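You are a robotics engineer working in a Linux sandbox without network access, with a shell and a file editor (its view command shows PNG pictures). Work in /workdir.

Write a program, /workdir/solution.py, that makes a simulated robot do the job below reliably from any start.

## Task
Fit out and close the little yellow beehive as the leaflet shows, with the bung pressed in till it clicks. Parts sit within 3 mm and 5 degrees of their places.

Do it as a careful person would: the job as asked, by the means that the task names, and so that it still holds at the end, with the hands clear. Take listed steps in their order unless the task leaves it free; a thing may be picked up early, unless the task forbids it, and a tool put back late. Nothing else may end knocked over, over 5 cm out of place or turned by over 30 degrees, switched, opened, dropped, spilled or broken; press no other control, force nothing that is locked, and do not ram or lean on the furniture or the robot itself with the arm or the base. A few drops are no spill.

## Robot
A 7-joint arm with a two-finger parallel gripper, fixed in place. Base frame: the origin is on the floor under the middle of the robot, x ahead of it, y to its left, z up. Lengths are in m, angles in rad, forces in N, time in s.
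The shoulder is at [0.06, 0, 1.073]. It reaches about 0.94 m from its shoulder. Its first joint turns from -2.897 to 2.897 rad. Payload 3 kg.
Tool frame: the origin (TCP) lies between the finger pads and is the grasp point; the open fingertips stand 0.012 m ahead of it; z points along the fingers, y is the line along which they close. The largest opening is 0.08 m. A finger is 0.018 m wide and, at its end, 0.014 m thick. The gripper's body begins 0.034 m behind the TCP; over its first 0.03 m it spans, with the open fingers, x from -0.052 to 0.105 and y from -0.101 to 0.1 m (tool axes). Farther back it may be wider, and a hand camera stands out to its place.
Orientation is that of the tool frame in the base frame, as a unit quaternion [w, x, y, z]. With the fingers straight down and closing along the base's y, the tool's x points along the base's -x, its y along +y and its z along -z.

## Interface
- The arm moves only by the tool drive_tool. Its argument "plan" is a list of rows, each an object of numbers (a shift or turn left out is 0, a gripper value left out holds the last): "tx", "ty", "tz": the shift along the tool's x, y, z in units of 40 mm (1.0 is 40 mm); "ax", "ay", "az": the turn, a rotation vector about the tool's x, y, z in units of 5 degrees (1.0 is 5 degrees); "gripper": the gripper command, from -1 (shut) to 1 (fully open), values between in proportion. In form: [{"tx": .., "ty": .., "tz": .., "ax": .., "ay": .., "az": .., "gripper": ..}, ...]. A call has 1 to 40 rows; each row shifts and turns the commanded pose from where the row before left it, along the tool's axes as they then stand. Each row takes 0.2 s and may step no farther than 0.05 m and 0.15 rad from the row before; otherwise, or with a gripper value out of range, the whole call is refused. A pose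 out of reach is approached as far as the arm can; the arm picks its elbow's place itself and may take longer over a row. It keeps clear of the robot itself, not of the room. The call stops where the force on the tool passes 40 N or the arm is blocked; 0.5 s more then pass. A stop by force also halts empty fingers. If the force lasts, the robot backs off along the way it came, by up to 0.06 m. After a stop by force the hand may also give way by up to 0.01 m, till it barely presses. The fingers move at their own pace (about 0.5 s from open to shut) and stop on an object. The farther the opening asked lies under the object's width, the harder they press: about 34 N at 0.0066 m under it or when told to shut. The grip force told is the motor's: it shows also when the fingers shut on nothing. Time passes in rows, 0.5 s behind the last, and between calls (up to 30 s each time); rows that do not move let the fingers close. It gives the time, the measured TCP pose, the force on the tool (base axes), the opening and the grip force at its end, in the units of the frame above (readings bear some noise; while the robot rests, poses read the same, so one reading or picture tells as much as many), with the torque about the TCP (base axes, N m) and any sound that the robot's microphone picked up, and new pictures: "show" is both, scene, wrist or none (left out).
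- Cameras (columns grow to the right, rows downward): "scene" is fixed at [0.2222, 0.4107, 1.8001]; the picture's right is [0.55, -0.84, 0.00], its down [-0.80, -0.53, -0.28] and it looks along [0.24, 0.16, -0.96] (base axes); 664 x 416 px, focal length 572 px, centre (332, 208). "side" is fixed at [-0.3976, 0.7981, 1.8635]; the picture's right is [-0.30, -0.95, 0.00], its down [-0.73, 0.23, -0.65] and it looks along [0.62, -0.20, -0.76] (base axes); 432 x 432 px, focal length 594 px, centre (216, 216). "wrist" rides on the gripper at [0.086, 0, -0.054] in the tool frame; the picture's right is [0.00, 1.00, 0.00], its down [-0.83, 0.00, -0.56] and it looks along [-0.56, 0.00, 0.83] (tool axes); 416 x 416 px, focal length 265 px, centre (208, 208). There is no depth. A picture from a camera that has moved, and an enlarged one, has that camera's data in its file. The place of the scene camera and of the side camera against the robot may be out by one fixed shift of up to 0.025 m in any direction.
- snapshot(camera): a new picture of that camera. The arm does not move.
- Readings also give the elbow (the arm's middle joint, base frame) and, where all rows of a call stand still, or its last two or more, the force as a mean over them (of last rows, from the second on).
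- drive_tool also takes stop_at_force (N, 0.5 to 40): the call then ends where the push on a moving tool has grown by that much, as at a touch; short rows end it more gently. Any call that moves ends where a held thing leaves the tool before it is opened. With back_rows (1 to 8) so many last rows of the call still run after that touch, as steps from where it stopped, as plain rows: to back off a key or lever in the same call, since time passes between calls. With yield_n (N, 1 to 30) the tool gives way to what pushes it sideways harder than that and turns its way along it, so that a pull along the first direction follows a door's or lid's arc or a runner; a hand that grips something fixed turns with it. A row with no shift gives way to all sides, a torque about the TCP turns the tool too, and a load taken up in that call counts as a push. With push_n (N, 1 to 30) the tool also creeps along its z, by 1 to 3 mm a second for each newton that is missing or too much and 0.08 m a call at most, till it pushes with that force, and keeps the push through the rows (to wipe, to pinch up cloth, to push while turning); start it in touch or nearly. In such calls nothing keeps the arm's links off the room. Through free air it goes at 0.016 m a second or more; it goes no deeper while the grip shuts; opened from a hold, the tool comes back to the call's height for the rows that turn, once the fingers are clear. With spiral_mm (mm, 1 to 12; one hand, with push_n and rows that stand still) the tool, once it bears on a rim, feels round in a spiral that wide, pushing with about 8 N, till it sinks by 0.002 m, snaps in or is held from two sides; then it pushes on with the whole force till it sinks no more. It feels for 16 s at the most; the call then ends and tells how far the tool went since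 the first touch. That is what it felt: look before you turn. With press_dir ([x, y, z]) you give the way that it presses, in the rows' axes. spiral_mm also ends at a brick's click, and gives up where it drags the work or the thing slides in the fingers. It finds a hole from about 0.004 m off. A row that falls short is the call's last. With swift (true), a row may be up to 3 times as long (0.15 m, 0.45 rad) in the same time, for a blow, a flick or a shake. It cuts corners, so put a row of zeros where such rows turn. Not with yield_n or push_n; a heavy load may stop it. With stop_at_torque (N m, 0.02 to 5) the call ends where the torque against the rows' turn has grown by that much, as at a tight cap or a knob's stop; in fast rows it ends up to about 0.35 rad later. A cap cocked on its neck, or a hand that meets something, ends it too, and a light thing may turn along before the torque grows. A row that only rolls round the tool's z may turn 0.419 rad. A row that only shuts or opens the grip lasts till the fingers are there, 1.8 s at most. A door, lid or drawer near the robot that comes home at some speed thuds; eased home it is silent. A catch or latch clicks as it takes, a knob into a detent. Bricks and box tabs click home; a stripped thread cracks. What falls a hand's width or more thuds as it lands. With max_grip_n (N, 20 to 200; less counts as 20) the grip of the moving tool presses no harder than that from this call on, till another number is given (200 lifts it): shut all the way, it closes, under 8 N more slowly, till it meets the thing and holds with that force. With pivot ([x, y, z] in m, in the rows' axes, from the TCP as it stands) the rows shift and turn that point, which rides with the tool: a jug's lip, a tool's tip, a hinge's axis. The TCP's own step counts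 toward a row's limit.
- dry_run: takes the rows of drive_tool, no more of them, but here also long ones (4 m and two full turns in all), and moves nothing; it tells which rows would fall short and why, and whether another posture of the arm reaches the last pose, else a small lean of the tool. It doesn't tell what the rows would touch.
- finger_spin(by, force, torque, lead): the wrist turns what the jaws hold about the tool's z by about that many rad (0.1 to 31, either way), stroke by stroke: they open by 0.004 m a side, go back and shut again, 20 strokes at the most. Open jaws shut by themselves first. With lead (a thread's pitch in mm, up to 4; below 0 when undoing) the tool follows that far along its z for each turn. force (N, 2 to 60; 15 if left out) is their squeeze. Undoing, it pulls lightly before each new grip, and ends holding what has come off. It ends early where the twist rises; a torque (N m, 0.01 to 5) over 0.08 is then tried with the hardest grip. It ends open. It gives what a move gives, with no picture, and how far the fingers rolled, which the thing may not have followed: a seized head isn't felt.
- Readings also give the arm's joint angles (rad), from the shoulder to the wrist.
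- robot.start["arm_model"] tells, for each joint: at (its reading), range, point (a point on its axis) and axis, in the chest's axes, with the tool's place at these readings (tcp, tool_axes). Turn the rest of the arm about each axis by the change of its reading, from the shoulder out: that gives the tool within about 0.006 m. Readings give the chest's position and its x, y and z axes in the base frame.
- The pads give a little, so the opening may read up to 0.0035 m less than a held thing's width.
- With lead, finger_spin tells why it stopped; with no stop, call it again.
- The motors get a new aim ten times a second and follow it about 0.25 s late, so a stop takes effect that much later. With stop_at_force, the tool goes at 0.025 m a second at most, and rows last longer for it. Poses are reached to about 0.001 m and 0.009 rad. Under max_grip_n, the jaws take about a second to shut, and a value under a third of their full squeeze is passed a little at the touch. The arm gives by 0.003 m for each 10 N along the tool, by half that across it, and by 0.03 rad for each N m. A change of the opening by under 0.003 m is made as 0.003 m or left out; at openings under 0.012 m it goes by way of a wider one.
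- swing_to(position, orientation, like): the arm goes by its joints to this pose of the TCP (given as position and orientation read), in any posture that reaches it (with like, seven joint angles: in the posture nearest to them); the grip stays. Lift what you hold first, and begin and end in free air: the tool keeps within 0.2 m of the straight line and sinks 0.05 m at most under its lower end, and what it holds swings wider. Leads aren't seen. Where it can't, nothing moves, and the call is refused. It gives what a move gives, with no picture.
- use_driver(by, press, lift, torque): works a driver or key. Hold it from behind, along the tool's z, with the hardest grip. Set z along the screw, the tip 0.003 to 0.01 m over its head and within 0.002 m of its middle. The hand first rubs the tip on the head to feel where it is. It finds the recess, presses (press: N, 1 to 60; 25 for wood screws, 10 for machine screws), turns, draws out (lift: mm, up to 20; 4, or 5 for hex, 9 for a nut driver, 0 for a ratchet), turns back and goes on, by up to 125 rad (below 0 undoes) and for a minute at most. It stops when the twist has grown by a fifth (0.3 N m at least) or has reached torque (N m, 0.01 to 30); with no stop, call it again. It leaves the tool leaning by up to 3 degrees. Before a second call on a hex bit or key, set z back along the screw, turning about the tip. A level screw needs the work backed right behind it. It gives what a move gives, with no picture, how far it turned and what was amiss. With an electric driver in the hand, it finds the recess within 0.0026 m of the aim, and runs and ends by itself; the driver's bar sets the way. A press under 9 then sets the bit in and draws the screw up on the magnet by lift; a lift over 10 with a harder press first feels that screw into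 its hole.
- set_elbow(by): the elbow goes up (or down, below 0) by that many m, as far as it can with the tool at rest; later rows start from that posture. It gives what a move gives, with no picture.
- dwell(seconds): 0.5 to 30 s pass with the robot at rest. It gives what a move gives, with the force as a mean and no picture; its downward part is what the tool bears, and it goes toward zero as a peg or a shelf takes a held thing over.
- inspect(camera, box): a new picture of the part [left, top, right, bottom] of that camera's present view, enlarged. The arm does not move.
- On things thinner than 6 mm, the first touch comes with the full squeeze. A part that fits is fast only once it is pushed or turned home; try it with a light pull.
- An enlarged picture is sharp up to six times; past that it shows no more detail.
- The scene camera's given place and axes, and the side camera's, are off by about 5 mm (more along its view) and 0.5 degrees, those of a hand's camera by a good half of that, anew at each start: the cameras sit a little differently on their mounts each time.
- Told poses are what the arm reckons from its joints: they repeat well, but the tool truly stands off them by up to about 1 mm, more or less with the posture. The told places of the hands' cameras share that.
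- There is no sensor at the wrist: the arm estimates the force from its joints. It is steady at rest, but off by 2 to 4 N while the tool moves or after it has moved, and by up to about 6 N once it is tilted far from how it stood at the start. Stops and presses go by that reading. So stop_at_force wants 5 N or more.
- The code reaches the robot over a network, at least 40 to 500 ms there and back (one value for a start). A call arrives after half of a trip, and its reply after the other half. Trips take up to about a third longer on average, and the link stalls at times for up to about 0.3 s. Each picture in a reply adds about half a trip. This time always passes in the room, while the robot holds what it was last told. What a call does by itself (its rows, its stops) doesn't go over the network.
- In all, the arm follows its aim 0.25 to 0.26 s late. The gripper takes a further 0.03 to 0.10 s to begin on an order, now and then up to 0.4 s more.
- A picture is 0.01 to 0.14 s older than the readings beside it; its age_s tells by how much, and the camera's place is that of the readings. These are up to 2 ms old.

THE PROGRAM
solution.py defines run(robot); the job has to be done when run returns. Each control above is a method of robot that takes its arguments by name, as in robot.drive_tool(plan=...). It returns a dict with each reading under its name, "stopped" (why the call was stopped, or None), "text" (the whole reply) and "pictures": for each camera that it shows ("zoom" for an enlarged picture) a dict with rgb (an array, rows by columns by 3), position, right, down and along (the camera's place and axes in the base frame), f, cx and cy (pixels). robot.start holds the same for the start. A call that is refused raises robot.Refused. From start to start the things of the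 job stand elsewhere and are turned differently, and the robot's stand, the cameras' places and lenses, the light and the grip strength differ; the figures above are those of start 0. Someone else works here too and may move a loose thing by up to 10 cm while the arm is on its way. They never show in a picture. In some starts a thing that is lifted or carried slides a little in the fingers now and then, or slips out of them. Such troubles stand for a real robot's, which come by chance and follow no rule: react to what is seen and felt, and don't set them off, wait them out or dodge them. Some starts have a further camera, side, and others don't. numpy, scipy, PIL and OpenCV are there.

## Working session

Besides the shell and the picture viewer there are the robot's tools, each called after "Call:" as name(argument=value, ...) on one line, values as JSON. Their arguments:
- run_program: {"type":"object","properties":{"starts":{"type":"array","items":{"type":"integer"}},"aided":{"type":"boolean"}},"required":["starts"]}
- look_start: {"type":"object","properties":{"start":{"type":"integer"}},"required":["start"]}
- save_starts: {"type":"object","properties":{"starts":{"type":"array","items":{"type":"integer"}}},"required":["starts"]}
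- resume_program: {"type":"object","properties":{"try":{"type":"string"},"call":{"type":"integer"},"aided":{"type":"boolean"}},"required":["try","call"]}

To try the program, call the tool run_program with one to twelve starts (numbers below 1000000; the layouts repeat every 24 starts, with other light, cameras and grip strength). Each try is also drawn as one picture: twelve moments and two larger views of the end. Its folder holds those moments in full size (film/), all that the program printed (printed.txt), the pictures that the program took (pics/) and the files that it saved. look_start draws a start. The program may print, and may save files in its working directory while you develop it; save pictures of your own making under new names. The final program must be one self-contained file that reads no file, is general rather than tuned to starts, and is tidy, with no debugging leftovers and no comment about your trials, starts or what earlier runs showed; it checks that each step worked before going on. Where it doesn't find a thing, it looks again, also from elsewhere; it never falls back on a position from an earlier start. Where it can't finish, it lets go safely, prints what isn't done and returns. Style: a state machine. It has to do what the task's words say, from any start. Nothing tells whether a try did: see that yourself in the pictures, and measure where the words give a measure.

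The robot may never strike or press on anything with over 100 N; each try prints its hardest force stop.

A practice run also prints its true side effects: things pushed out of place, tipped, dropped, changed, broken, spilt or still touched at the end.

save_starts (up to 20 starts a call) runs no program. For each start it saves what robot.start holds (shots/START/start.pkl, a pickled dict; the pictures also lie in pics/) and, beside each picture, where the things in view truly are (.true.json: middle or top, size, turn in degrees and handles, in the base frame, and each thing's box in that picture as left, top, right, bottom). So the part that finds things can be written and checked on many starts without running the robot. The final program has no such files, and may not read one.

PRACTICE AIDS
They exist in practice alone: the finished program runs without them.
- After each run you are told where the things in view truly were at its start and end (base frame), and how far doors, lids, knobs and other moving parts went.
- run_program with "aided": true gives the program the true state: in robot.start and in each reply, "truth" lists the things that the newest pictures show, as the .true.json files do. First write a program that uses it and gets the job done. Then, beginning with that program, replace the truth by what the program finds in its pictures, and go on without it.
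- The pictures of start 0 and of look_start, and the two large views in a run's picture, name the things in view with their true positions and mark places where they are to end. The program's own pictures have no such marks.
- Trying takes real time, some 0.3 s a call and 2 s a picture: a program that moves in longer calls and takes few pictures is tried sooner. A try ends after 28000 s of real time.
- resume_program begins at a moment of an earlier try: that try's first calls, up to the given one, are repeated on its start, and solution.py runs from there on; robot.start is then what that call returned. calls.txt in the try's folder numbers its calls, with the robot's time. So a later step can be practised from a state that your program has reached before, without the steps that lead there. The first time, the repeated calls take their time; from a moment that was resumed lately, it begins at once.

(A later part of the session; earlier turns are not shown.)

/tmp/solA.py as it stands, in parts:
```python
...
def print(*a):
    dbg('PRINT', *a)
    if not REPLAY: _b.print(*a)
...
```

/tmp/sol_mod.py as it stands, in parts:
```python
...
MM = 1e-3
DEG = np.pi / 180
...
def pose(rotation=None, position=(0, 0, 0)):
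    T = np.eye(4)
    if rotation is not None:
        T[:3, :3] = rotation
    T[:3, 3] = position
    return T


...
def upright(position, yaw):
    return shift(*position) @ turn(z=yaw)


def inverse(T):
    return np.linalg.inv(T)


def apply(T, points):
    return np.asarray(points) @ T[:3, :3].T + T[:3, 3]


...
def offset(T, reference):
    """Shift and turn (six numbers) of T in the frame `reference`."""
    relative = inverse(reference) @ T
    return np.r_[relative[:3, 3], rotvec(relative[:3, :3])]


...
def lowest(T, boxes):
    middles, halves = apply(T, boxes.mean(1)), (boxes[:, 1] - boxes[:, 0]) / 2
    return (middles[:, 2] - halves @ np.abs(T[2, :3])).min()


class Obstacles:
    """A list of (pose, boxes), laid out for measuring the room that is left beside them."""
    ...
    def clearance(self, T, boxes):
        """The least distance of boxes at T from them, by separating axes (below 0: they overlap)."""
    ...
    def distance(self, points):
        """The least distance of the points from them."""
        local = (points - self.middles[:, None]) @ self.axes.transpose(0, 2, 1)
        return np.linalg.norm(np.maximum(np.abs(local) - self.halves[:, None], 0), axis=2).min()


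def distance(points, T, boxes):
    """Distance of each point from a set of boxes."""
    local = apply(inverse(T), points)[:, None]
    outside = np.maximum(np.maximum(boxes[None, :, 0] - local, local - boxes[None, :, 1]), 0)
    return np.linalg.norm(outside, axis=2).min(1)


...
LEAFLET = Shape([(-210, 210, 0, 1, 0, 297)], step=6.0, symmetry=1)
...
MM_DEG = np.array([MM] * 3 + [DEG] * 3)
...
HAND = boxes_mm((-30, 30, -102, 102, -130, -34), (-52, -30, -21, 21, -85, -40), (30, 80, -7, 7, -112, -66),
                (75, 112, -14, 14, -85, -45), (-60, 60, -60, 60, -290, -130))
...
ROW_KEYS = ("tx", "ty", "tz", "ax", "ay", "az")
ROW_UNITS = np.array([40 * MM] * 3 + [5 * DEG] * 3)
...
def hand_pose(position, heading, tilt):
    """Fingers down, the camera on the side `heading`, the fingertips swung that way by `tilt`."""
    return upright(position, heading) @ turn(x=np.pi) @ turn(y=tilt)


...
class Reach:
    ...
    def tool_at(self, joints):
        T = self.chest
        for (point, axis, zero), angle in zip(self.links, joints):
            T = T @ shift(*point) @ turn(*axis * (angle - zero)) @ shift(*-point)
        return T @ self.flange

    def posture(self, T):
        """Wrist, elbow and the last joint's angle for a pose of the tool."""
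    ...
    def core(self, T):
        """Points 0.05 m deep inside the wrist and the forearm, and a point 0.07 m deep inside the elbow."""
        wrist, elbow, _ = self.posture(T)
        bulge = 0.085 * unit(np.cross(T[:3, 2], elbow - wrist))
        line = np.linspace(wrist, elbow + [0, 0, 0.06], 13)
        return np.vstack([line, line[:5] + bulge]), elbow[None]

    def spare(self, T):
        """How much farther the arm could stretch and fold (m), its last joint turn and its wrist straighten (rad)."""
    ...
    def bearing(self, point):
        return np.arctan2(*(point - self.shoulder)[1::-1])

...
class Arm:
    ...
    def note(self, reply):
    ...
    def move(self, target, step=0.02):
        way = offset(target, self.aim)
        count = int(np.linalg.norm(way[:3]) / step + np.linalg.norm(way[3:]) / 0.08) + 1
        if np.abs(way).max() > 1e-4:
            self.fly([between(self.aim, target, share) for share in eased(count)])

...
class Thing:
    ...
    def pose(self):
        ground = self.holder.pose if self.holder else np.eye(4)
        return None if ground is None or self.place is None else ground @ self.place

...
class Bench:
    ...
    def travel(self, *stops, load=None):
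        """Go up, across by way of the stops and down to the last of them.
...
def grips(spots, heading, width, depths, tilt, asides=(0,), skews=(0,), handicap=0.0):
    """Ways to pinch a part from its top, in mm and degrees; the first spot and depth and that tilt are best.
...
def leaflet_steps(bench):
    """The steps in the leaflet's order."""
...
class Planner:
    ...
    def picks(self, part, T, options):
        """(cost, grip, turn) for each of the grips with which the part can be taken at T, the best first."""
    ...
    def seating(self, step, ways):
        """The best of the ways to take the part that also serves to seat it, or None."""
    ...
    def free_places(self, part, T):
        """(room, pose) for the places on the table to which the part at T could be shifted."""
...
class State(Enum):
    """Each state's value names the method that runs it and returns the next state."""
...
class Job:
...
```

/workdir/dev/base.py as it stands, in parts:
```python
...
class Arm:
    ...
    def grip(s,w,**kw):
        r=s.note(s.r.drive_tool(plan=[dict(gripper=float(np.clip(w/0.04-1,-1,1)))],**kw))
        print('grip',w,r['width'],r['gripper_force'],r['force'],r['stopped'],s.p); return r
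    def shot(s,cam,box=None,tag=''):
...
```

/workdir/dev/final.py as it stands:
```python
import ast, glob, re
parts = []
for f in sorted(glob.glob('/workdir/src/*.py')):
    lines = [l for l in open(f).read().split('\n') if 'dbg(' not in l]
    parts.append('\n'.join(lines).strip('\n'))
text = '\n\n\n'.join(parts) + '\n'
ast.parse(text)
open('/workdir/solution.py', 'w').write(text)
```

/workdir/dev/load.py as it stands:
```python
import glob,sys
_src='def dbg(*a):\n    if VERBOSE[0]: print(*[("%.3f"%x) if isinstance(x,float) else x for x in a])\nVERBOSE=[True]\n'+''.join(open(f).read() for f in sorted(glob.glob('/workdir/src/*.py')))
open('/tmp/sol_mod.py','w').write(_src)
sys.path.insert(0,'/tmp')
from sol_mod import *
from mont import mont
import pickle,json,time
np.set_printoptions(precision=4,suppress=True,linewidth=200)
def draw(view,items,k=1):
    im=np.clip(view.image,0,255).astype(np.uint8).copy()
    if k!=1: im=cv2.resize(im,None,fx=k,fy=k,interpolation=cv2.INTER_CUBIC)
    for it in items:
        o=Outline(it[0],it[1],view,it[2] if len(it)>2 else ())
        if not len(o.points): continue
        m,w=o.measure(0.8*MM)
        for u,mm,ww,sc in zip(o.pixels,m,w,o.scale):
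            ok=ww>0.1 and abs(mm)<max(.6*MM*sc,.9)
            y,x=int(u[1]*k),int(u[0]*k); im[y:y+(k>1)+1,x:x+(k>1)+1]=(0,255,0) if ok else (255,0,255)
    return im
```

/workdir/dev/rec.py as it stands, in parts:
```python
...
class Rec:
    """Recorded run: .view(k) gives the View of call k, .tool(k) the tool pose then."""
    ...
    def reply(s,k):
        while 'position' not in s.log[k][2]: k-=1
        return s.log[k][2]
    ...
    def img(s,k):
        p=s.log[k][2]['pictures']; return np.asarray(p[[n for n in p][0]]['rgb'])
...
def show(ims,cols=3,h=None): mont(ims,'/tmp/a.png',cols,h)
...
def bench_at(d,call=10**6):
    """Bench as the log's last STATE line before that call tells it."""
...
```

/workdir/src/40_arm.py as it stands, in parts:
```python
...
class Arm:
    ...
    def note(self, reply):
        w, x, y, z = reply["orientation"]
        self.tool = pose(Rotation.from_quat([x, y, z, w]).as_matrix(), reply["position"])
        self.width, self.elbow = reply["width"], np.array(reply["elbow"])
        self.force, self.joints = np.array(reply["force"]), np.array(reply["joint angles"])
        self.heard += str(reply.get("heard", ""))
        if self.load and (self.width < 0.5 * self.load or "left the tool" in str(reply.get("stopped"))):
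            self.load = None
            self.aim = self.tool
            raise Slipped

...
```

```bash
cd /workdir/dev; cat > /tmp/x.py <<'E'
from rec import *
r=Rec('057_start138')
for k in list(range(477,482))+list(range(496,504)):
    c=r.log[k]; rep=c[2]
    print(k,c[0],np.round(rep.get('position',[0]),4),rep.get('width'),rep.get('gripper_force'),np.round(rep.get('force',[0]),1),np.round(rep.get('elbow',[0]),3),np.round(rep.get('joint angles',[0]),2))
    t=rep['text']
    if 'leant' in t or rep.get('stopped'): print('    ',t[:420].replace('\n',' | '))
show([r.img(k) for k in (471,474,478,488)],4,400)
E
PYTHONPATH=.:$PYTHONPATH python /tmp/x.py
```

```text
477 drive_tool [0.3565 0.8016 0.7821] 0.0489 0.0 [ 0.5  1.6 -0.3] [0.205 0.292 1.087] [ 1.04  1.28  0.29  0.96 -0.38  0.46 -3.09]
478 inspect [0] None None [0] [0] [0]
479 drive_tool [0.3559 0.8025 0.7815] 0.0489 0.0 [ 1.4  0.9 -1.1] [0.204 0.293 1.086] [ 1.04  1.29  0.29  0.95 -0.38  0.46 -3.09]
480 drive_tool [0.3585 0.802  0.7695] 0.0489 0.1 [1.9 2.1 0.1] [0.203 0.293 1.073] [ 1.04  1.32  0.29  0.92 -0.38  0.45 -3.09]
     clock: 834.0 | position: [0.3585, 0.802, 0.7695] | orientation: [-0.147, 0.772, 0.588, 0.194] | force: [1.9, 2.1, 0.1] | ft_torque: [-0.18, 0.14, -0.05] | width: 0.0489 | gripper_force: 0.1 | joint angles: [1.044, 1.325, 0.291, 0.915, -0.38, 0.452, -3.091] | elbow: [0.203, 0.2931, 1.073] | joints allow a turn about the tool's z of: [5.585, -0.698] | the forearm leant on something, up to 36 N | chest position: [-0.0002, -0.0004, 1.0729] | ch
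481 drive_tool [0.3515 0.8011 0.7798] 0.0489 0.1 [ 2.2 -0.6 -1.3] [0.204 0.293 1.089] [ 1.04  1.28  0.29  0.98 -0.39  0.44 -3.07]
     clock: 835.2 | position: [0.3515, 0.8011, 0.7798] | orientation: [-0.147, 0.772, 0.588, 0.191] | force: [2.2, -0.6, -1.3] | ft_torque: [0.17, 0.21, -0.09] | width: 0.0489 | gripper_force: 0.1 | joint angles: [1.042, 1.276, 0.29, 0.979, -0.389, 0.442, -3.07] | elbow: [0.204, 0.2931, 1.0891] | joints allow a turn about the tool's z of: [5.76, -0.698] | the forearm leant on something, up to 36 N | chest position: [-0.0001, -0.0, 1.073] | chest
496 drive_tool [0.3587 0.7972 0.7608] 0.0669 0.1 [ 0.1 -0.2  0.7] [0.188 0.3   1.076] [ 1.13  1.31  0.14  0.93 -0.42  0.46 -2.71]
497 drive_tool [0.3587 0.7972 0.7608] 0.0669 0.0 [ 0.1 -0.2  0.8] [0.188 0.3   1.076] [ 1.13  1.31  0.14  0.93 -0.42  0.46 -2.71]
498 drive_tool [0.3597 0.7987 0.7628] 0.0669 0.0 [0.4 0.7 0.5] [0.188 0.3   1.075] [ 1.13  1.31  0.14  0.92 -0.42  0.46 -2.71]
     clock: 861.5 | position: [0.3597, 0.7987, 0.7628] | orientation: [-0.119, 0.843, 0.481, 0.21] | force: [0.4, 0.7, 0.5] | ft_torque: [0.07, -0.09, -0.08] | width: 0.0669 | gripper_force: 0.0 | joint angles: [1.133, 1.312, 0.138, 0.915, -0.415, 0.463, -2.712] | elbow: [0.1879, 0.3003, 1.0749] | joints allow a turn about the tool's z of: [5.236, -1.047] | the forearm leant on something, up to 7 N | chest position: [-0.0001, -0.0001, 1.073] | c
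499 drive_tool [0.3589 0.7976 0.762 ] 0.0348 32.9 [1.1 0.6 2.4] [0.188 0.3   1.077] [ 1.13  1.31  0.13  0.93 -0.42  0.45 -2.7 ]
     clock: 863.2 | position: [0.3589, 0.7976, 0.762] | orientation: [-0.119, 0.843, 0.481, 0.21] | force: [1.1, 0.6, 2.4] | mean force: [1.04, 0.56, 1.63] | ft_torque: [0.06, 0.03, -0.02] | width: 0.0348 | gripper_force: 32.9 | joint angles: [1.134, 1.306, 0.134, 0.93, -0.421, 0.45, -2.705] | elbow: [0.1881, 0.3, 1.077] | joints allow a turn about the tool's z of: [5.236, -1.047] | the forearm leant on something, up to 7 N | chest position: [-0
500 drive_tool [0.3594 0.798  0.7811] 0.0348 32.7 [ 0.8  0.9 -3.2] [0.189 0.299 1.094] [ 1.13  1.25  0.14  0.97 -0.42  0.46 -2.7 ]
501 drive_tool [0.3594 0.798  0.7927] 0.0348 32.6 [-0.4  1.4 -2.7] [0.19  0.298 1.103] [ 1.12  1.23  0.15  1.   -0.43  0.47 -2.7 ]
502 drive_tool [0.4049 0.6881 0.8657] 0.0 25.7 [1.1 1.  0.4] [0.207 0.244 1.232] [ 0.99  0.81  0.14  1.5  -0.16  0.54 -2.32]
     clock: 874.3 | position: [0.4049, 0.6881, 0.8657] | orientation: [-0.122, 0.972, 0.183, 0.087] | force: [1.1, 1.0, 0.4] | ft_torque: [-0.06, -0.09, -0.16] | width: 0.0 | gripper_force: 25.7 | joint angles: [0.986, 0.808, 0.143, 1.503, -0.162, 0.543, -2.316] | elbow: [0.2069, 0.244, 1.2321] | joints allow a turn about the tool's z of: [4.887, -1.571] | chest position: [-0.0001, -0.0, 1.073] | chest axes: [[1.0, 0.0, 0.0], [0.0, 1.0, 0.0], 
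503 drive_tool [0.4051 0.6877 0.926 ] 0.0 25.5 [ 0.7  1.1 -1.5] [0.201 0.228 1.259] [ 0.96  0.71  0.17  1.5  -0.16  0.64 -2.32]
```

View /workdir/runs/057_start138/film.png

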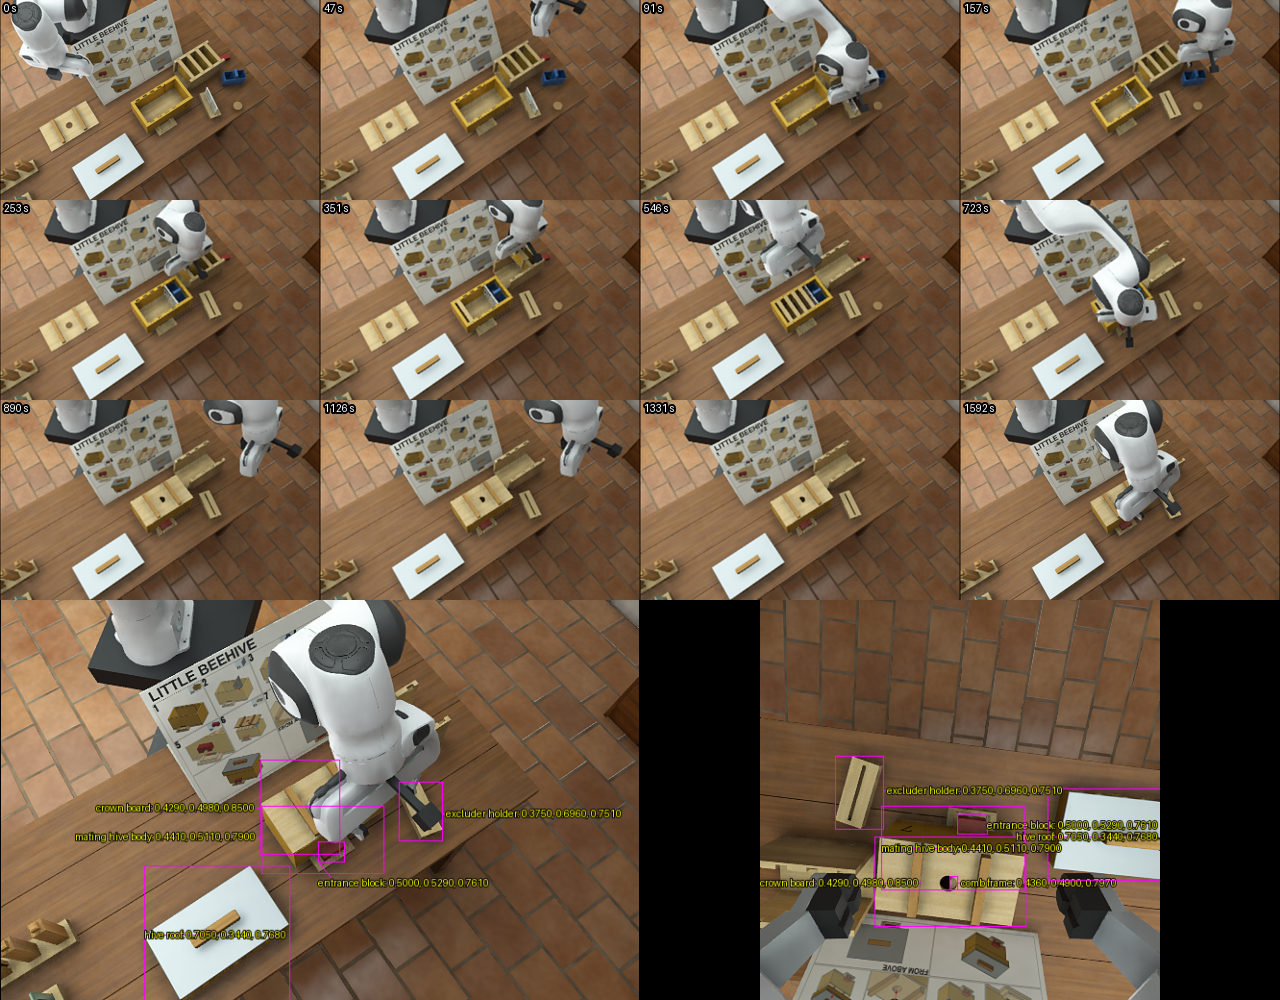

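```bash
cd /workdir/dev; cat t_pose.py | head -30; cat > /tmp/x.py <<'E'
from rec import *
b=bench_at('057_start138',471); R=b.arm.reach
for t in b.things:
    if t.holder is b.table: print(t.name,np.round(offset(t.pose,b.hive.pose)/MM_DEG))
print('shoulder',np.round(apply(inverse(b.hive.pose),R.shoulder)/MM))
T=b.bung.pose; bearing=R.bearing(T[:3,3])
L=Obstacles([(b.leaflet.pose,LEAFLET.hull)])
for short,depth in((0,9.5),(0,6),(5,11),(10,11)):
  for g in grips([(-short,0,17.5)],0,37,(depth,),0)[11::1]:
    tool=upright(T[:3,3],bearing)@g.tool
    f,e=R.core(tool)
    print(short,depth,'tilt',round(np.arcsin(tool[2,0])/DEG),'elbow %.3f forearm %.3f'%(L.distance(e),L.distance(f)),'spare',np.round(R.spare(tool),2),
      'hand-rack %.3f'%Obstacles([(b.rack.pose,b.rack.shape.hull)]).clearance(tool,HAND),'fore-rack %.3f'%Obstacles([(b.rack.pose,b.rack.shape.hull)]).distance(f),'table %.3f'%(lowest(tool,HAND)-b.floor))
E
PYTHONPATH=.:$PYTHONPATH python /tmp/x.py; python ev.py 057 | cut -c1-260
```

```text
# t_pose.py RUN CALL : plan for the part in the last FOUND pose before that call
from rec import *
import sys,time
def found(run,call):
    b=bench_at(run,call); txt=Rec(run).txt
    m=[x for x in re.finditer(r'\[(\d+)\] FOUND! \S+ \S+ \[([^\]]*)\]',txt) if int(x[1])<=call][-1]
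    name=[x for x in re.finditer(r'\[(\d+)\] == RECOVER (.*)',txt) if int(x[1])<=call][-1][2]
    T=nudged(b.hive.pose,b.hive.pose,np.array(m[2].split(),float)*MM_DEG)
    steps=leaflet_steps(b); step=[s for s in steps if s.part.name==name][0]
    T=nearest_turn(step.part.shape.alike(T),b.hive.pose)
    b.lodge(step.part,b.table,inverse(b.table.pose)@T)
    return b,Planner(b,steps),step
def tell(b,p,step):
    t=time.time(); pl=p.plan(step)
    if not pl: print('no plan; picks',len(p.picks(step.part,step.part.pose,p.handles[step.part])),round(time.time()-t),'s'); return
    tool=step.part.pose@pl.pick@pl.grip.entry
    print('cost %.1f'%pl.cost,'grip',np.round(pl.grip.tool[:3,3]/MM),'w',pl.grip.width,'z',np.round(tool[:3,2],2),'aside' if pl.step.aside else 'direct',pl.step.base.name,np.round(offset(pl.step.goal@pl.place,pl.step.base.pose)/MM_DEG),'z',np.round((pl.step.goal@pl.place@pl.grip.tool)[:3,2],2),round(time.time()-t),'s')
    return pl
if __name__=='__main__':
    for a in sys.argv[1:]:
        run,call=a.split(':'); tell(*found(run,int(call)))
def tshove(b,p,step):
    t=time.time(); s=p.shove(step.part)
    print('shove',s and (np.round(offset(s[0],b.hive.pose)[:3]/MM),np.round(s[0][:3,2],2),np.round((s[1]-s[0])[:3,3]@b.hive.pose[:3,:3]/MM)),round(time.time()-t),'s')
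    if s: step.part.pose=s[2]; tell(b,p,step)
def chain(run,k,most=6):
    b,p,step=found(run,int(k)); print('==',run,k,step.part.name,'lean',round(lean_of(step.part.pose)/DEG))
    for _ in range(most):
        pl=tell(b,p,step)
        if pl and pl.step is step: return
hive body [-0.  0.  0. -0. -0. -0.]
leaflet [ 10. 150.  -1. -27.  -0.   0.]
frame holder [232.  59.  -0.  -0.  -0.   1.]
roof [-305.  -86.   -1.   -0.   -0. -179.]
excluder holder [ 177. -103.   -0.   -0.   -0.  -13.]
bung [ 272. -174.   -0.   -0.    0.   45.]
shoulder [-91. 613. 332.]
0 9.5 tilt 20 elbow 0.033 forearm 0.046 spare [-0.01  0.5   0.51  1.02] hand-rack 0.061 fore-rack 0.086 table 0.042
0 9.5 tilt 24 elbow 0.043 forearm 0.063 spare [-0.    0.49  0.51  0.85] hand-rack 0.052 fore-rack 0.075 table 0.038
0 9.5 tilt 28 elbow 0.060 forearm 0.077 spare [0.   0.48 0.51 0.69] hand-rack 0.043 fore-rack 0.065 table 0.034
0 9.5 tilt 32 elbow 0.069 forearm 0.080 spare [0.01 0.47 0.51 0.55] hand-rack 0.033 fore-rack 0.052 table 0.029
0 9.5 tilt 36 elbow 0.072 forearm 0.078 spare [0.02 0.46 0.51 0.43] hand-rack 0.023 fore-rack 0.038 table 0.025
0 9.5 tilt 40 elbow 0.072 forearm 0.074 spare [0.02 0.45 0.51 0.32] hand-rack 0.012 fore-rack 0.025 table 0.020
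0 9.5 tilt 44 elbow 0.069 forearm 0.068 spare [0.02 0.44 0.51 0.22] hand-rack 0.001 fore-rack 0.013 table 0.016
0 9.5 tilt 48 elbow 0.063 forearm 0.061 spare [0.02 0.44 0.51 0.13] hand-rack -0.011 fore-rack 0.013 table 0.011
0 6 tilt 20 elbow 0.034 forearm 0.047 spare [-0.01  0.5   0.51  1.02] hand-rack 0.062 fore-rack 0.090 table 0.046
0 6 tilt 24 elbow 0.047 forearm 0.068 spare [-0.    0.49  0.51  0.84] hand-rack 0.053 fore-rack 0.079 table 0.041
0 6 tilt 28 elbow 0.064 forearm 0.080 spare [0.01 0.48 0.51 0.68] hand-rack 0.044 fore-rack 0.068 table 0.037
0 6 tilt 32 elbow 0.072 forearm 0.082 spare [0.01 0.47 0.51 0.55] hand-rack 0.035 fore-rack 0.055 table 0.033
0 6 tilt 36 elbow 0.075 forearm 0.081 spare [0.02 0.46 0.51 0.43] hand-rack 0.025 fore-rack 0.042 table 0.028
0 6 tilt 40 elbow 0.075 forearm 0.077 spare [0.02 0.45 0.51 0.32] hand-rack 0.014 fore-rack 0.028 table 0.024
0 6 tilt 44 elbow 0.072 forearm 0.071 spare [0.02 0.44 0.51 0.22] hand-rack 0.003 fore-rack 0.016 table 0.019
0 6 tilt 48 elbow 0.067 forearm 0.064 spare [0.02 0.44 0.51 0.13] hand-rack -0.008 fore-rack 0.013 table 0.014
5 11 tilt 20 elbow 0.036 forearm 0.044 spare [-0.01  0.5   0.51  1.01] hand-rack 0.056 fore-rack 0.085 table 0.041
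5 11 tilt 24 elbow 0.056 forearm 0.077 spare [0.   0.48 0.51 0.8 ] hand-rack 0.047 fore-rack 0.074 table 0.036
5 11 tilt 28 elbow 0.070 forearm 0.083 spare [0.01 0.47 0.51 0.65] hand-rack 0.038 fore-rack 0.063 table 0.032
5 11 tilt 32 elbow 0.076 forearm 0.084 spare [0.02 0.46 0.51 0.52] hand-rack 0.028 fore-rack 0.050 table 0.028
5 11 tilt 36 elbow 0.079 forearm 0.082 spare [0.02 0.45 0.51 0.41] hand-rack 0.018 fore-rack 0.037 table 0.023
5 11 tilt 40 elbow 0.078 forearm 0.077 spare [0.02 0.45 0.51 0.3 ] hand-rack 0.008 fore-rack 0.024 table 0.019
5 11 tilt 44 elbow 0.074 forearm 0.071 spare [0.03 0.44 0.51 0.2 ] hand-rack -0.003 fore-rack 0.015 table 0.014
5 11 tilt 48 elbow 0.068 forearm 0.063 spare [0.03 0.43 0.51 0.1 ] hand-rack -0.015 fore-rack 0.018 table 0.009
10 11 tilt 20 elbow 0.048 forearm 0.070 spare [-0.    0.49  0.51  0.93] hand-rack 0.051 fore-rack 0.085 table 0.041
10 11 tilt 24 elbow 0.068 forearm 0.085 spare [0.01 0.48 0.51 0.76] hand-rack 0.043 fore-rack 0.075 table 0.036
10 11 tilt 28 elbow 0.079 forearm 0.089 spare [0.01 0.47 0.51 0.62] hand-rack 0.034 fore-rack 0.062 table 0.032
10 11 tilt 32 elbow 0.085 forearm 0.089 spare [0.02 0.46 0.51 0.5 ] hand-rack 0.024 fore-rack 0.050 table 0.028
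10 11 tilt 36 elbow 0.086 forearm 0.086 spare [0.03 0.45 0.51 0.38] hand-rack 0.014 fore-rack 0.037 table 0.023
10 11 tilt 40 elbow 0.085 forearm 0.081 spare [0.03 0.44 0.51 0.28] hand-rack 0.004 fore-rack 0.025 table 0.019
10 11 tilt 44 elbow 0.081 forearm 0.075 spare [0.03 0.43 0.51 0.18] hand-rack -0.007 fore-rack 0.019 table 0.014
10 11 tilt 48 elbow 0.075 forearm 0.067 spare [0.03 0.43 0.51 0.08] hand-rack -0.018 fore-rack 0.022 table 0.009
057_start120 512  SEARCH@313
057_start121 521  HELD1@49 HELD1@284
057_start122 587  HELD1@61 INSERT FAILED@61 INSERT FAILED@364 INSERT FAILED@379 OFFSEAT!@503 HELD1@566
057_start123 529  RUBBING!@61 HELD1@64 INSERT FAILED@333 thud@374 SLIPPED@374 FOUND!@390
057_start124 549  SLIPPED@173 FOUND!@189 HELD1@210 SEARCH@322 HELD1@351 REVIEW entrance block@363 HELD1@471
057_start137 651  thud@275 SLIPPED@275 FOUND!@293 CLEARING!@422 HELD1@492 OFFSEAT!@565
057_start138 647  SLIPPED@139 HELD1@299 INSERT FAILED@401 SLIPPED@502 thud@503 FOUND!@516 FOUND!@522 FOUND!@530 FOUND!@563 FOUND!@570 FOUND!@576 FOUND!@612 FOUND!@619 FOUND!@626 PRINT@646
057_start142 505  SLIPPED@360 HELD1@481
```

```bash
cd /workdir/dev; cat build.sh; cat mkres.py; cat dbg.py 2>/dev/null | head -70; cat lean.py; python lean.py 05 | tail -30
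```

```text
#!/bin/bash
# build.sh [extra files] : dev build with recorder;  build.sh final : clean build
cd /workdir
if [ "$1" = final ]; then python dev/final.py; else cat src/*.py "$@" dev/hook.py > solution.py; fi
python -m py_compile solution.py && rm -rf __pycache__ && wc -l solution.py
# mkres.py RUN CALL [found] : /tmp/res.py, which takes up a recorded try at that call
from t_pose import *
run,k=sys.argv[1],int(sys.argv[2]); R=Rec(run); s=R.log[0][2]
if len(sys.argv)>3: b,p,step=found(run,k); name=step.part.name
else:
    b=bench_at(run,k); name=[m for m in re.finditer(r'\[(\d+)\] == \w+ (.*)',R.txt) if int(m[1])<=k][-1][2]
p={kk:(np.asarray(v).tolist() if kk!='rgb' else None) for kk,v in s['pictures']['wrist'].items()}
d={kk:np.asarray(s[kk]).tolist() for kk in ('chest position','chest axes','position','orientation','width','elbow','force','joint angles')}
d['arm_model']={kk:np.asarray(v).tolist() for kk,v in s['arm_model'].items()}; d['pictures']={'wrist':p}
st=[(t.name,t.holder and t.holder.name,None if t.place is None else t.place.tolist()) for t in [b.table,*b.things]]
open('/tmp/res.py','w').write('''
START0=%r
START0["pictures"]["wrist"]["rgb"]=np.zeros((416,416,3))
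_init=Job.__init__
def _init2(self,robot):
    now=robot.start; robot.start=START0; robot.log[0]=('start',{},START0); _init(self,robot)
    arm,b=self.arm,self.bench; arm.note(robot.dwell(seconds=0.5)); arm.aim=arm.tool; arm.mount=np.array(%r)
    dbg('mount', np.round(offset(arm.mount, np.eye(4)) / MM_DEG, 2))
    names={t.name:t for t in [b.table,*b.things]}
    for n,h,T in %r: b.lodge(names[n],names.get(h),None if T is None else np.array(T))
    b.extent=np.array(%r)
    while self.todo[0].part.name!=%r: self.todo.pop(0)
    self.todo[:]=self.todo[:STEPS]
STEPS=%s
Job.__init__=_init2
Job.find_hive=lambda self: State.GLANCE
'''%(d,b.arm.mount.tolist(),st,b.extent.tolist(),name,__import__('os').environ.get('STEPS','1')))
print(name)
from rec import *
VERBOSE[0]=False
for a in sys.argv[1:]:
  for d in sorted(glob.glob('/workdir/runs/%s*'%a)):
    R=Rec(d); b=bench_at(d.split('/')[-1])
    e=[(round(float(distance(np.array([c[2]['elbow']]),b.leaflet.pose,LEAFLET.hull)[0]),3),k,c[2]['joint angles'][2]) for k,c in enumerate(R.log) if 'elbow' in c[2]]
    print(d[-12:],min(e),'set_elbow',sum(c[0]=='set_elbow' for c in R.log),[(k,re.search(r'the [a-z ]* leant[^\n]*',c[2]['text'])[0]) for k,c in enumerate(R.log) if 'leant' in c[2].get('text','')], re.findall('hardest[^\n]*',R.reply(len(R.log)-1)['text']))
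050_start111 (0.697, 97, -0.188) set_elbow 0 [] ['hardest at 40 N']
051_start112 (0.626, 312, -0.257) set_elbow 2 [] []
051_start113 (0.551, 453, -0.37) set_elbow 5 [] []
051_start114 (0.124, 398, -0.473) set_elbow 0 [] []
051_start115 (0.458, 310, -0.239) set_elbow 8 [] []Traceback (most recent call last):
  File "/workdir/dev/lean.py", line 5, in <module>
    R=Rec(d); b=bench_at(d.split('/')[-1])
  File "/workdir/dev/rec.py", line 7, in __init__
    s.d=d; s.log=sum((pickle.load(open(f,'rb')) for f in sorted(glob.glob(d+'/rec*.pkl'))),[]); s.txt=open(d+'/log.txt').read()
                                                                                                      ~~~~^^^^^^^^^^^^^^
FileNotFoundError: [Errno 2] No such file or directory: '/workdir/runs/052_start18/log.txt'
```

```bash
cd /workdir/dev; cat hook.py; cat final.py; cat > /tmp/x.py <<'E'
from rec import *
for run in ('054_start114','055_start114','056_start114'):
    r=Rec(run); b=bench_at(run); H=inverse(b.hive.pose)
    print(run, np.round(apply(H@b.leaflet.pose,(0,0,.297))/MM))
    for k,c in enumerate(r.log):
        if 'elbow' in c[2] and c[2]['elbow'][2]<1.095 or c[0]=='swing_to':
            print(k,c[0],np.round(apply(H,c[2]['elbow'])/MM),c[2]['joint angles'],re.findall(r'the [a-z ]* leant[^\n]*',c[2].get('text','')), c[1] if c[0]=='swing_to' else '')
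E
PYTHONPATH=.:$PYTHONPATH python /tmp/x.py | cut -c1-330
```

```text
import pickle as _pickle, builtins as _b, time as _time, traceback as _tb
np.set_printoptions(precision=4, suppress=True, linewidth=200)
_run = run
TRUTH = []
REPLAY = False
_LOG = []
def dbg(*a):
    line = '[%d] ' % (len(REC.log) - 1) + ' '.join(('%.3f' % x) if isinstance(x, float) else str(x) for x in a)
    _LOG.append(line)
    if REPLAY: _b.print(line)
def print(*a):
    dbg('PRINT', *a)
    if not REPLAY: _b.print(*a)
class _Rec:
    def __init__(s, robot):
        s._r = robot; s.start = robot.start; s.Refused = robot.Refused; s.log = [('start', {}, robot.start)]
        TRUTH[:] = robot.start.get('truth') or []
    def __getattr__(s, name):
        def call(**kw):
            r = getattr(s._r, name)(**kw); s.log.append((name, kw, r))
            if r.get('truth'): TRUTH[:] = r['truth']
            if r.get('stopped'): dbg('   STOP', r['stopped'][:150], r.get('position'), r.get('force'))
            if name == 'drive_tool' and 'out of reach' in r['text']: dbg('   UNREACHED!', r.get('out of reach, approached as far as the arm can', '')[:100])
            for k in r:
                if 'sound' in k or 'hear' in k: dbg('   SOUND', k, r[k])
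            return r
        return call
def run(robot):
    global REC
    REC = _Rec(robot)
    try:
        _run(REC)
        if TRUTH: REC.snapshot(camera='scene')
    except Exception:
        dbg('EXC', _tb.format_exc()); raise
    finally:
        if not REPLAY:
            dbg('cpu', _time.process_time())
            open('log.txt', 'w').write('\n'.join(_LOG) + '\n')
            for k in range(0, len(REC.log), 150): _pickle.dump(REC.log[k:k + 150], open('rec%02d.pkl' % (k // 150), 'wb'))
import ast, glob, re
parts = []
for f in sorted(glob.glob('/workdir/src/*.py')):
    lines = [l for l in open(f).read().split('\n') if 'dbg(' not in l]
    parts.append('\n'.join(lines).strip('\n'))
text = '\n\n\n'.join(parts) + '\n'
ast.parse(text)
open('/workdir/solution.py', 'w').write(text)
054_start114 [ 15. 284. 265.]
58 drive_tool [ 82. 336. 346.] [1.419, 1.286, -0.3, 1.03, 0.276, 0.246, -3.016] [] 
60 drive_tool [ 82. 336. 346.] [1.419, 1.286, -0.3, 1.03, 0.276, 0.246, -3.016] [] 
61 drive_tool [ 80. 334. 332.] [1.412, 1.33, -0.297, 0.988, 0.267, 0.243, -3.004] [] 
62 drive_tool [ 80. 334. 328.] [1.41, 1.34, -0.298, 0.97, 0.265, 0.25, -3.0] [] 
63 drive_tool [ 78. 334. 327.] [1.407, 1.346, -0.298, 0.962, 0.265, 0.253, -2.998] [] 
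64 drive_tool [ 78. 334. 325.] [1.407, 1.349, -0.297, 0.956, 0.264, 0.253, -2.998] [] 
65 drive_tool [ 77. 333. 322.] [1.403, 1.36, -0.298, 0.942, 0.262, 0.257, -2.995] [] 
66 drive_tool [ 77. 333. 322.] [1.403, 1.36, -0.298, 0.942, 0.262, 0.257, -2.995] [] 
67 drive_tool [ 79. 334. 341.] [1.408, 1.3, -0.293, 1.0, 0.253, 0.258, -3.0] [] 
055_start114 [ 15. 284. 264.]
54 swing_to [ 34. 335. 453.] [1.197, 0.939, 0.038, 1.19, -0.318, 0.408, -2.726] [] {'position': [0.3540963865996015, 0.8118561569706902, 0.9400825149592724], 'orientation': [-0.15450437899002442, 0.8236398760785225, 0.4755295962244693, 0.2676141896851815], 'like': [1.2244983669727008, 0.9316237455460906, 1.075334796318936e-23, 1
59 drive_tool [ 42. 314. 349.] [1.204, 1.267, 0.007, 1.002, -0.368, 0.267, -2.658] [] 
61 drive_tool [ 42. 315. 350.] [1.204, 1.264, 0.005, 1.011, -0.37, 0.264, -2.656] [] 
62 drive_tool [ 42. 315. 335.] [1.204, 1.309, 0.005, 0.965, -0.372, 0.264, -2.655] [] 
63 drive_tool [ 42. 314. 332.] [1.203, 1.318, 0.007, 0.953, -0.37, 0.267, -2.658] [] 
64 drive_tool [ 42. 314. 331.] [1.203, 1.319, 0.007, 0.951, -0.37, 0.265, -2.658] [] 
65 drive_tool [ 42. 315. 331.] [1.206, 1.321, 0.005, 0.951, -0.372, 0.265, -2.655] [] 
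66 drive_tool [ 42. 315. 329.] [1.204, 1.328, 0.007, 0.942, -0.37, 0.267, -2.656] ['the forearm leant on something, up to 15 N'] 
67 drive_tool [ 42. 315. 329.] [1.208, 1.328, 0.0, 0.941, -0.375, 0.267, -2.653] ['the forearm leant on something, up to 9 N'] 
68 drive_tool [ 42. 315. 348.] [1.206, 1.269, 0.005, 0.998, -0.384, 0.271, -2.648] ['the forearm leant on something, up to 9 N'] 
056_start114 [ 15. 284. 264.]
16 drive_tool [ 35. 311. 342.] [1.157, 1.288, 0.096, 0.951, -0.065, 0.414, -3.238] [] 
17 drive_tool [ 35. 312. 341.] [1.159, 1.292, 0.096, 0.953, -0.065, 0.408, -3.236] [] 
18 drive_tool [ 35. 312. 339.] [1.159, 1.299, 0.096, 0.948, -0.066, 0.41, -3.238] [] 
19 drive_tool [ 35. 312. 338.] [1.159, 1.3, 0.096, 0.944, -0.066, 0.41, -3.238] [] 
20 drive_tool [ 35. 312. 337.] [1.159, 1.304, 0.096, 0.946, -0.066, 0.405, -3.236] [] 
21 drive_tool [ 35. 312. 337.] [1.159, 1.302, 0.096, 0.946, -0.066, 0.405, -3.236] [] 
22 drive_tool [ 36. 311. 335.] [1.161, 1.311, 0.098, 0.93, -0.066, 0.414, -3.236] [] 
23 drive_tool [ 35. 312. 336.] [1.159, 1.307, 0.098, 0.937, -0.066, 0.408, -3.236] [] 
24 drive_tool [ 35. 312. 336.] [1.159, 1.307, 0.098, 0.937, -0.066, 0.41, -3.236] [] 
25 drive_tool [ 36. 312. 337.] [1.159, 1.306, 0.098, 0.942, -0.068, 0.407, -3.236] [] 
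26 drive_tool [ 38. 313. 354.] [1.176, 1.248, 0.068, 0.991, -0.017, 0.414, -3.257] [] 
```

```bash
cd /workdir/dev; python mkres.py 057_start138 471; cat > /tmp/exp.py <<'E'

import re
def _exp(self):
    arm,b=self.arm,self.bench; R=arm.reach
    T=b.bung.pose; F=upright(T[:3,3],R.bearing(T[:3,3])); H=inverse(b.hive.pose)
    at=lambda r,z: F@hand_pose((r*MM,0,z*MM),0,28*DEG)
    b.travel(at(-30,120))
    for q3 in (0,-0.25,-0.5,-0.75,-1.0):
        tool=at(-30,120); x,y,z,w=Rotation.from_matrix(tool[:3,:3]).as_quat()
        def res(q): return np.r_[offset(R.tool_at(q),tool)*10,q[2]-q3]
        like=least_squares(res,arm.joints).x
        try: arm.note(arm.robot.swing_to(position=tool[:3,3].tolist(),orientation=[w,x,y,z],like=like.tolist()))
        except Exception as e: print('refused',e); continue
        print('swing',q3,np.round(like,2),arm.joints,np.round(offset(arm.tool,tool)/MM_DEG,1))
        arm.aim=tool
        arm.move(at(-30,21),0.01)
        for r in range(-24,20,2):
            A,B=arm.aim,at(r,21)
            rep=arm.robot.drive_tool(plan=[dict(zip(ROW_KEYS, map(float, offset(B, A) / ROW_UNITS)))]); arm.note(rep); arm.aim=B
            lean=re.findall(r'the [a-z ]* leant[^\n]*',rep['text'])
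            if lean or 'out of reach' in rep['text'] or r==18:
                print('  r',r,np.round(offset(arm.tool,F)[:3]/MM,1),np.round(apply(H,arm.elbow)/MM),arm.joints,lean,'out of reach' in rep['text']); break
        arm.aim=pose(B[:3,:3],arm.tool[:3,3]) if 'out of reach' in rep['text'] else B
        arm.move(at(-30,30),0.01); arm.move(at(-30,120),0.01)
    return State.END
Job.find_hive=_exp
E
./build.sh /tmp/res.py /tmp/exp.py
```

```text
bung
2458 solution.py
```

Call:
resume_program(try="057_start138", call=471)

```text
start 138: the program ran to its end; ended at 896 s after 71 calls; force stops 0; side effects: none; picture: runs/058_start138/film.png
truly, at the start (base frame, m): comb frame middle [0.273, 0.57, 0.797], turned 136.0 degrees; comb frame middle [0.239, 0.602, 0.797], turned 136.0 degrees; comb frame middle [0.205, 0.635, 0.797], turned 136.0 degrees; comb frame middle [0.171, 0.667, 0.797], turned 136.0 degrees; queen excluder middle [0.376, 0.695, 0.789], turned 122.0 degrees; bee feeder middle [0.242, 0.778, 0.784], turned 19.0 degrees; entrance block middle [0.135, 0.731, 0.751], turned -57.0 degrees; crown board middle [0.576, 0.135, 0.75], turned 135.0 degrees; hive roof middle [0.705, 0.344, 0.768], turned 136.0 degrees; feed hole bung middle [0.358, 0.813, 0.749], turned -104.0 degrees; beehive leaflet middle [0.247, 0.335, 0.873], turned 135.0 degrees; grooved post middle [0.773, 0.047, 0.81], turned -135.0 degrees; mating hive body middle [0.441, 0.511, 0.79], turned 135.0 degrees
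truly, at the end (base frame, m): comb frame middle [0.484, 0.441, 0.797], turned 135.0 degrees; comb frame middle [0.461, 0.466, 0.797], turned 135.0 degrees; comb frame middle [0.436, 0.49, 0.797], turned 135.0 degrees; comb frame middle [0.412, 0.514, 0.797], turned 135.0 degrees; queen excluder middle [0.396, 0.532, 0.794], turned 135.0 degrees; bee feeder middle [0.376, 0.55, 0.794], turned -45.0 degrees; entrance block middle [0.5, 0.529, 0.761], turned -45.0 degrees; crown board middle [0.429, 0.498, 0.85], turned 134.0 degrees; hive roof middle [0.705, 0.344, 0.768], turned 136.0 degrees; feed hole bung middle [0.358, 0.813, 0.749], turned -104.0 degrees; excluder holder middle [0.375, 0.696, 0.751], turned 122.0 degrees; frame holder middle [0.221, 0.62, 0.79], turned 136.0 degrees; mating hive body middle [0.441, 0.511, 0.79], turned 135.0 degrees
swing 0 [ 1.22  0.99  0.    1.25  0.    0.41 -3.14] [ 1.206  0.993  0.017  1.25  -0.021  0.412 -3.136] [-0.3  0.4 -0.1  0.1 -0.2 -0.3]
  r -8 [-7.9 -0.7 24.2] [ 42. 315. 328.] [ 1.196  1.332  0.04   0.88  -0.065  0.443 -3.119] ['the forearm leant on something, up to 20 N'] False
swing -0.25 [ 1.4   1.02 -0.25  1.24  0.39  0.44 -3.36] [ 1.391  1.012 -0.229  1.243  0.358  0.431 -3.339] [-0.5 -0.2 -0.1 -0.1  0.  -0.1]
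  r -6 [-4.7  1.1 24.5] [ 64. 325. 319.] [ 1.335  1.363 -0.211  0.836  0.326  0.473 -3.278] ['the forearm leant on something, up to 12 N'] False
swing -0.5 [ 1.57  1.08 -0.5   1.21  0.74  0.51 -3.52] [ 1.524  1.059 -0.428  1.216  0.644  0.487 -3.478] [-0.1  0.3  0.4 -0.1  0.  -0.1]
  r -8 [-7.7  0.1 21.6] [ 78. 334. 315.] [ 1.429  1.389 -0.398  0.84   0.609  0.504 -3.388] ['the upper arm leant on something, up to 7 N'] False
swing -0.75 [ 1.71  1.18 -0.75  1.18  1.05  0.62 -3.63] [ 1.665  1.141 -0.668  1.187  0.955  0.583 -3.599] [ 0.2 -0.3 -0.2 -0.  -0.1 -0. ]
  r -6 [-5.7  1.6 24. ] [ 88. 341. 303.] [ 1.518  1.457 -0.628  0.792  0.911  0.579 -3.47 ] ['the forearm leant on something, up to 9 N'] False
swing -1.0 [ 1.81  1.31 -1.    1.16  1.33  0.75 -3.68] [ 1.651  1.131 -0.646  1.19   0.925  0.572 -3.59 ] [ 0.1  0.2 -0.7  0.1  0.  -0. ]
  r -6 [-5.9  0.6 22.4] [ 87. 341. 302.] [ 1.51   1.452 -0.606  0.794  0.881  0.574 -3.463] ['the forearm leant on something, up to 7 N'] False
```

```bash
cd /workdir/dev; cat > /tmp/x.py <<'E'
from t_pose import *
b=bench_at('057_start138',471); steps=leaflet_steps(b); p=Planner(b,steps); step=[s for s in steps if s.part is b.bung][0]
out=[]
for room,T in p.free_places(b.bung,b.bung.pose):
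    d=np.linalg.norm((T-b.bung.pose)[:3,3])
    if d<0.3: out.append((d,room,T))
for d,room,T in sorted(out,key=first)[:30]:
    pl=p.seating(step,p.picks(b.bung,T,step.grips))
    print('%.0f'%(d/MM),np.round(offset(T,b.hive.pose)[:2]/MM),'room %.0f'%(room/MM),pl and '%.1f'%pl.cost)
E
PYTHONPATH=.:$PYTHONPATH python /tmp/x.py | cut -c1-330
```

```text
25 [ 272. -149.] room 58 5.6
35 [ 247. -149.] room 34 4.0
50 [ 272. -124.] room 52 2.4
56 [ 247. -124.] room 28 1.6
75 [272. -99.] room 47 1.1
79 [247. -99.] room 22 0.8
79 [297. -99.] room 71 1.5
100 [272. -74.] room 41 0.8
103 [247. -74.] room 17 12.0
103 [297. -74.] room 55 1.2
112 [322. -74.] room 56 2.2
125 [272. -49.] room 30 4.4
127 [247. -49.] room 14 None
127 [297. -49.] room 30 7.1
135 [322. -49.] room 31 6.6
168 [347. -24.] room 16 4.9
177 [  97. -149.] room 23 1.1
182 [  97. -124.] room 29 0.7
190 [ 97. -99.] room 20 12.1
202 [  72. -149.] room 48 1.0
206 [  72. -124.] room 42 0.6
214 [ 72. -99.] room 20 8.2
230 [  47. -124.] room 24 0.5
237 [ 47. -99.] room 12 None
```

```bash
cd /workdir/dev; cat > /tmp/x.py <<'E'
from rec import *
for run in ('055_start114','056_start114','058_start138','057_start138'):
    r=Rec(run); b=bench_at(run if run!='058_start138' else '057_start138'); H=inverse(b.hive.pose); R=b.arm.reach
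    L=Obstacles([(b.leaflet.pose,LEAFLET.hull)])
    print(run,R.shoulder,R.upper_arm,R.forearm,R.wrist_back,R.wrist_side)
    n=0
    for k,c in enumerate(r.log):
        if 'elbow' in c[2] and c[2]['elbow'][2]<1.085 and abs(c[2]['joint angles'][2])<0.16:
            n+=1
            if n%2 and 'leant' not in c[2]['text']: continue
            e=R.posture(r.tool(k))[1]
            print(k,np.round(apply(H,c[2]['elbow'])/MM),np.round(apply(H,e)/MM),'%.4f %.4f'%(L.distance(np.array([c[2]['elbow']])),L.distance(e[None])),c[2]['joint angles'][2],re.findall(r'up to \d+ N',c[2].get('text','')))
E
PYTHONPATH=.:$PYTHONPATH python /tmp/x.py | cut -c1-200
```

```text
055_start114 [0.0601 0.     1.0732] 0.3266351022165254 0.3927942082057728 0.20697845 0.08796330319635061
63 [ 42. 314. 332.] [ 49. 317. 333.] 0.0738 0.0761 0.007 []
65 [ 42. 315. 331.] [ 49. 317. 332.] 0.0731 0.0752 0.005 []
66 [ 42. 315. 329.] [ 49. 317. 330.] 0.0712 0.0734 0.007 ['up to 15 N']
67 [ 42. 315. 329.] [ 49. 317. 330.] 0.0712 0.0736 0.0 ['up to 9 N']
056_start114 [0.0601 0.     1.0732] 0.3266351022165254 0.3927942082057728 0.20697845 0.08796330319635061
17 [ 35. 312. 341.] [ 44. 315. 342.] 0.0814 0.0834 0.096 []
19 [ 35. 312. 338.] [ 44. 315. 338.] 0.0786 0.0804 0.096 []
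21 [ 35. 312. 337.] [ 45. 315. 338.] 0.0776 0.0797 0.096 []
23 [ 35. 312. 336.] [ 44. 315. 336.] 0.0767 0.0786 0.098 []
25 [ 36. 312. 337.] [ 44. 315. 337.] 0.0775 0.0791 0.098 []
058_start138 [0.0601 0.     1.073 ] 0.3266031383805122 0.3927264442331329 0.20703666 0.08805849330883932
11 [ 42. 315. 338.] [ 46. 316. 339.] 0.0804 0.0813 0.038 []
13 [ 42. 315. 331.] [ 46. 316. 331.] 0.0742 0.0747 0.04 []
14 [ 42. 315. 328.] [ 46. 316. 329.] 0.0705 0.0723 0.04 ['up to 20 N']
057_start138 [0.0601 0.     1.073 ] 0.3266031383805122 0.3927264442331329 0.20703666 0.08805849330883932
491 [ 31. 309. 336.] [ 47. 317. 339.] 0.0768 0.0821 0.136 []
493 [ 31. 309. 335.] [ 47. 317. 337.] 0.0757 0.0802 0.136 []
495 [ 30. 310. 335.] [ 47. 317. 339.] 0.0760 0.0814 0.136 []
497 [ 30. 310. 335.] [ 47. 317. 339.] 0.0760 0.0814 0.136 []
498 [ 30. 310. 334.] [ 47. 317. 337.] 0.0750 0.0802 0.138 ['up to 7 N']
499 [ 30. 310. 336.] [ 47. 317. 339.] 0.0770 0.0819 0.134 ['up to 7 N']
```

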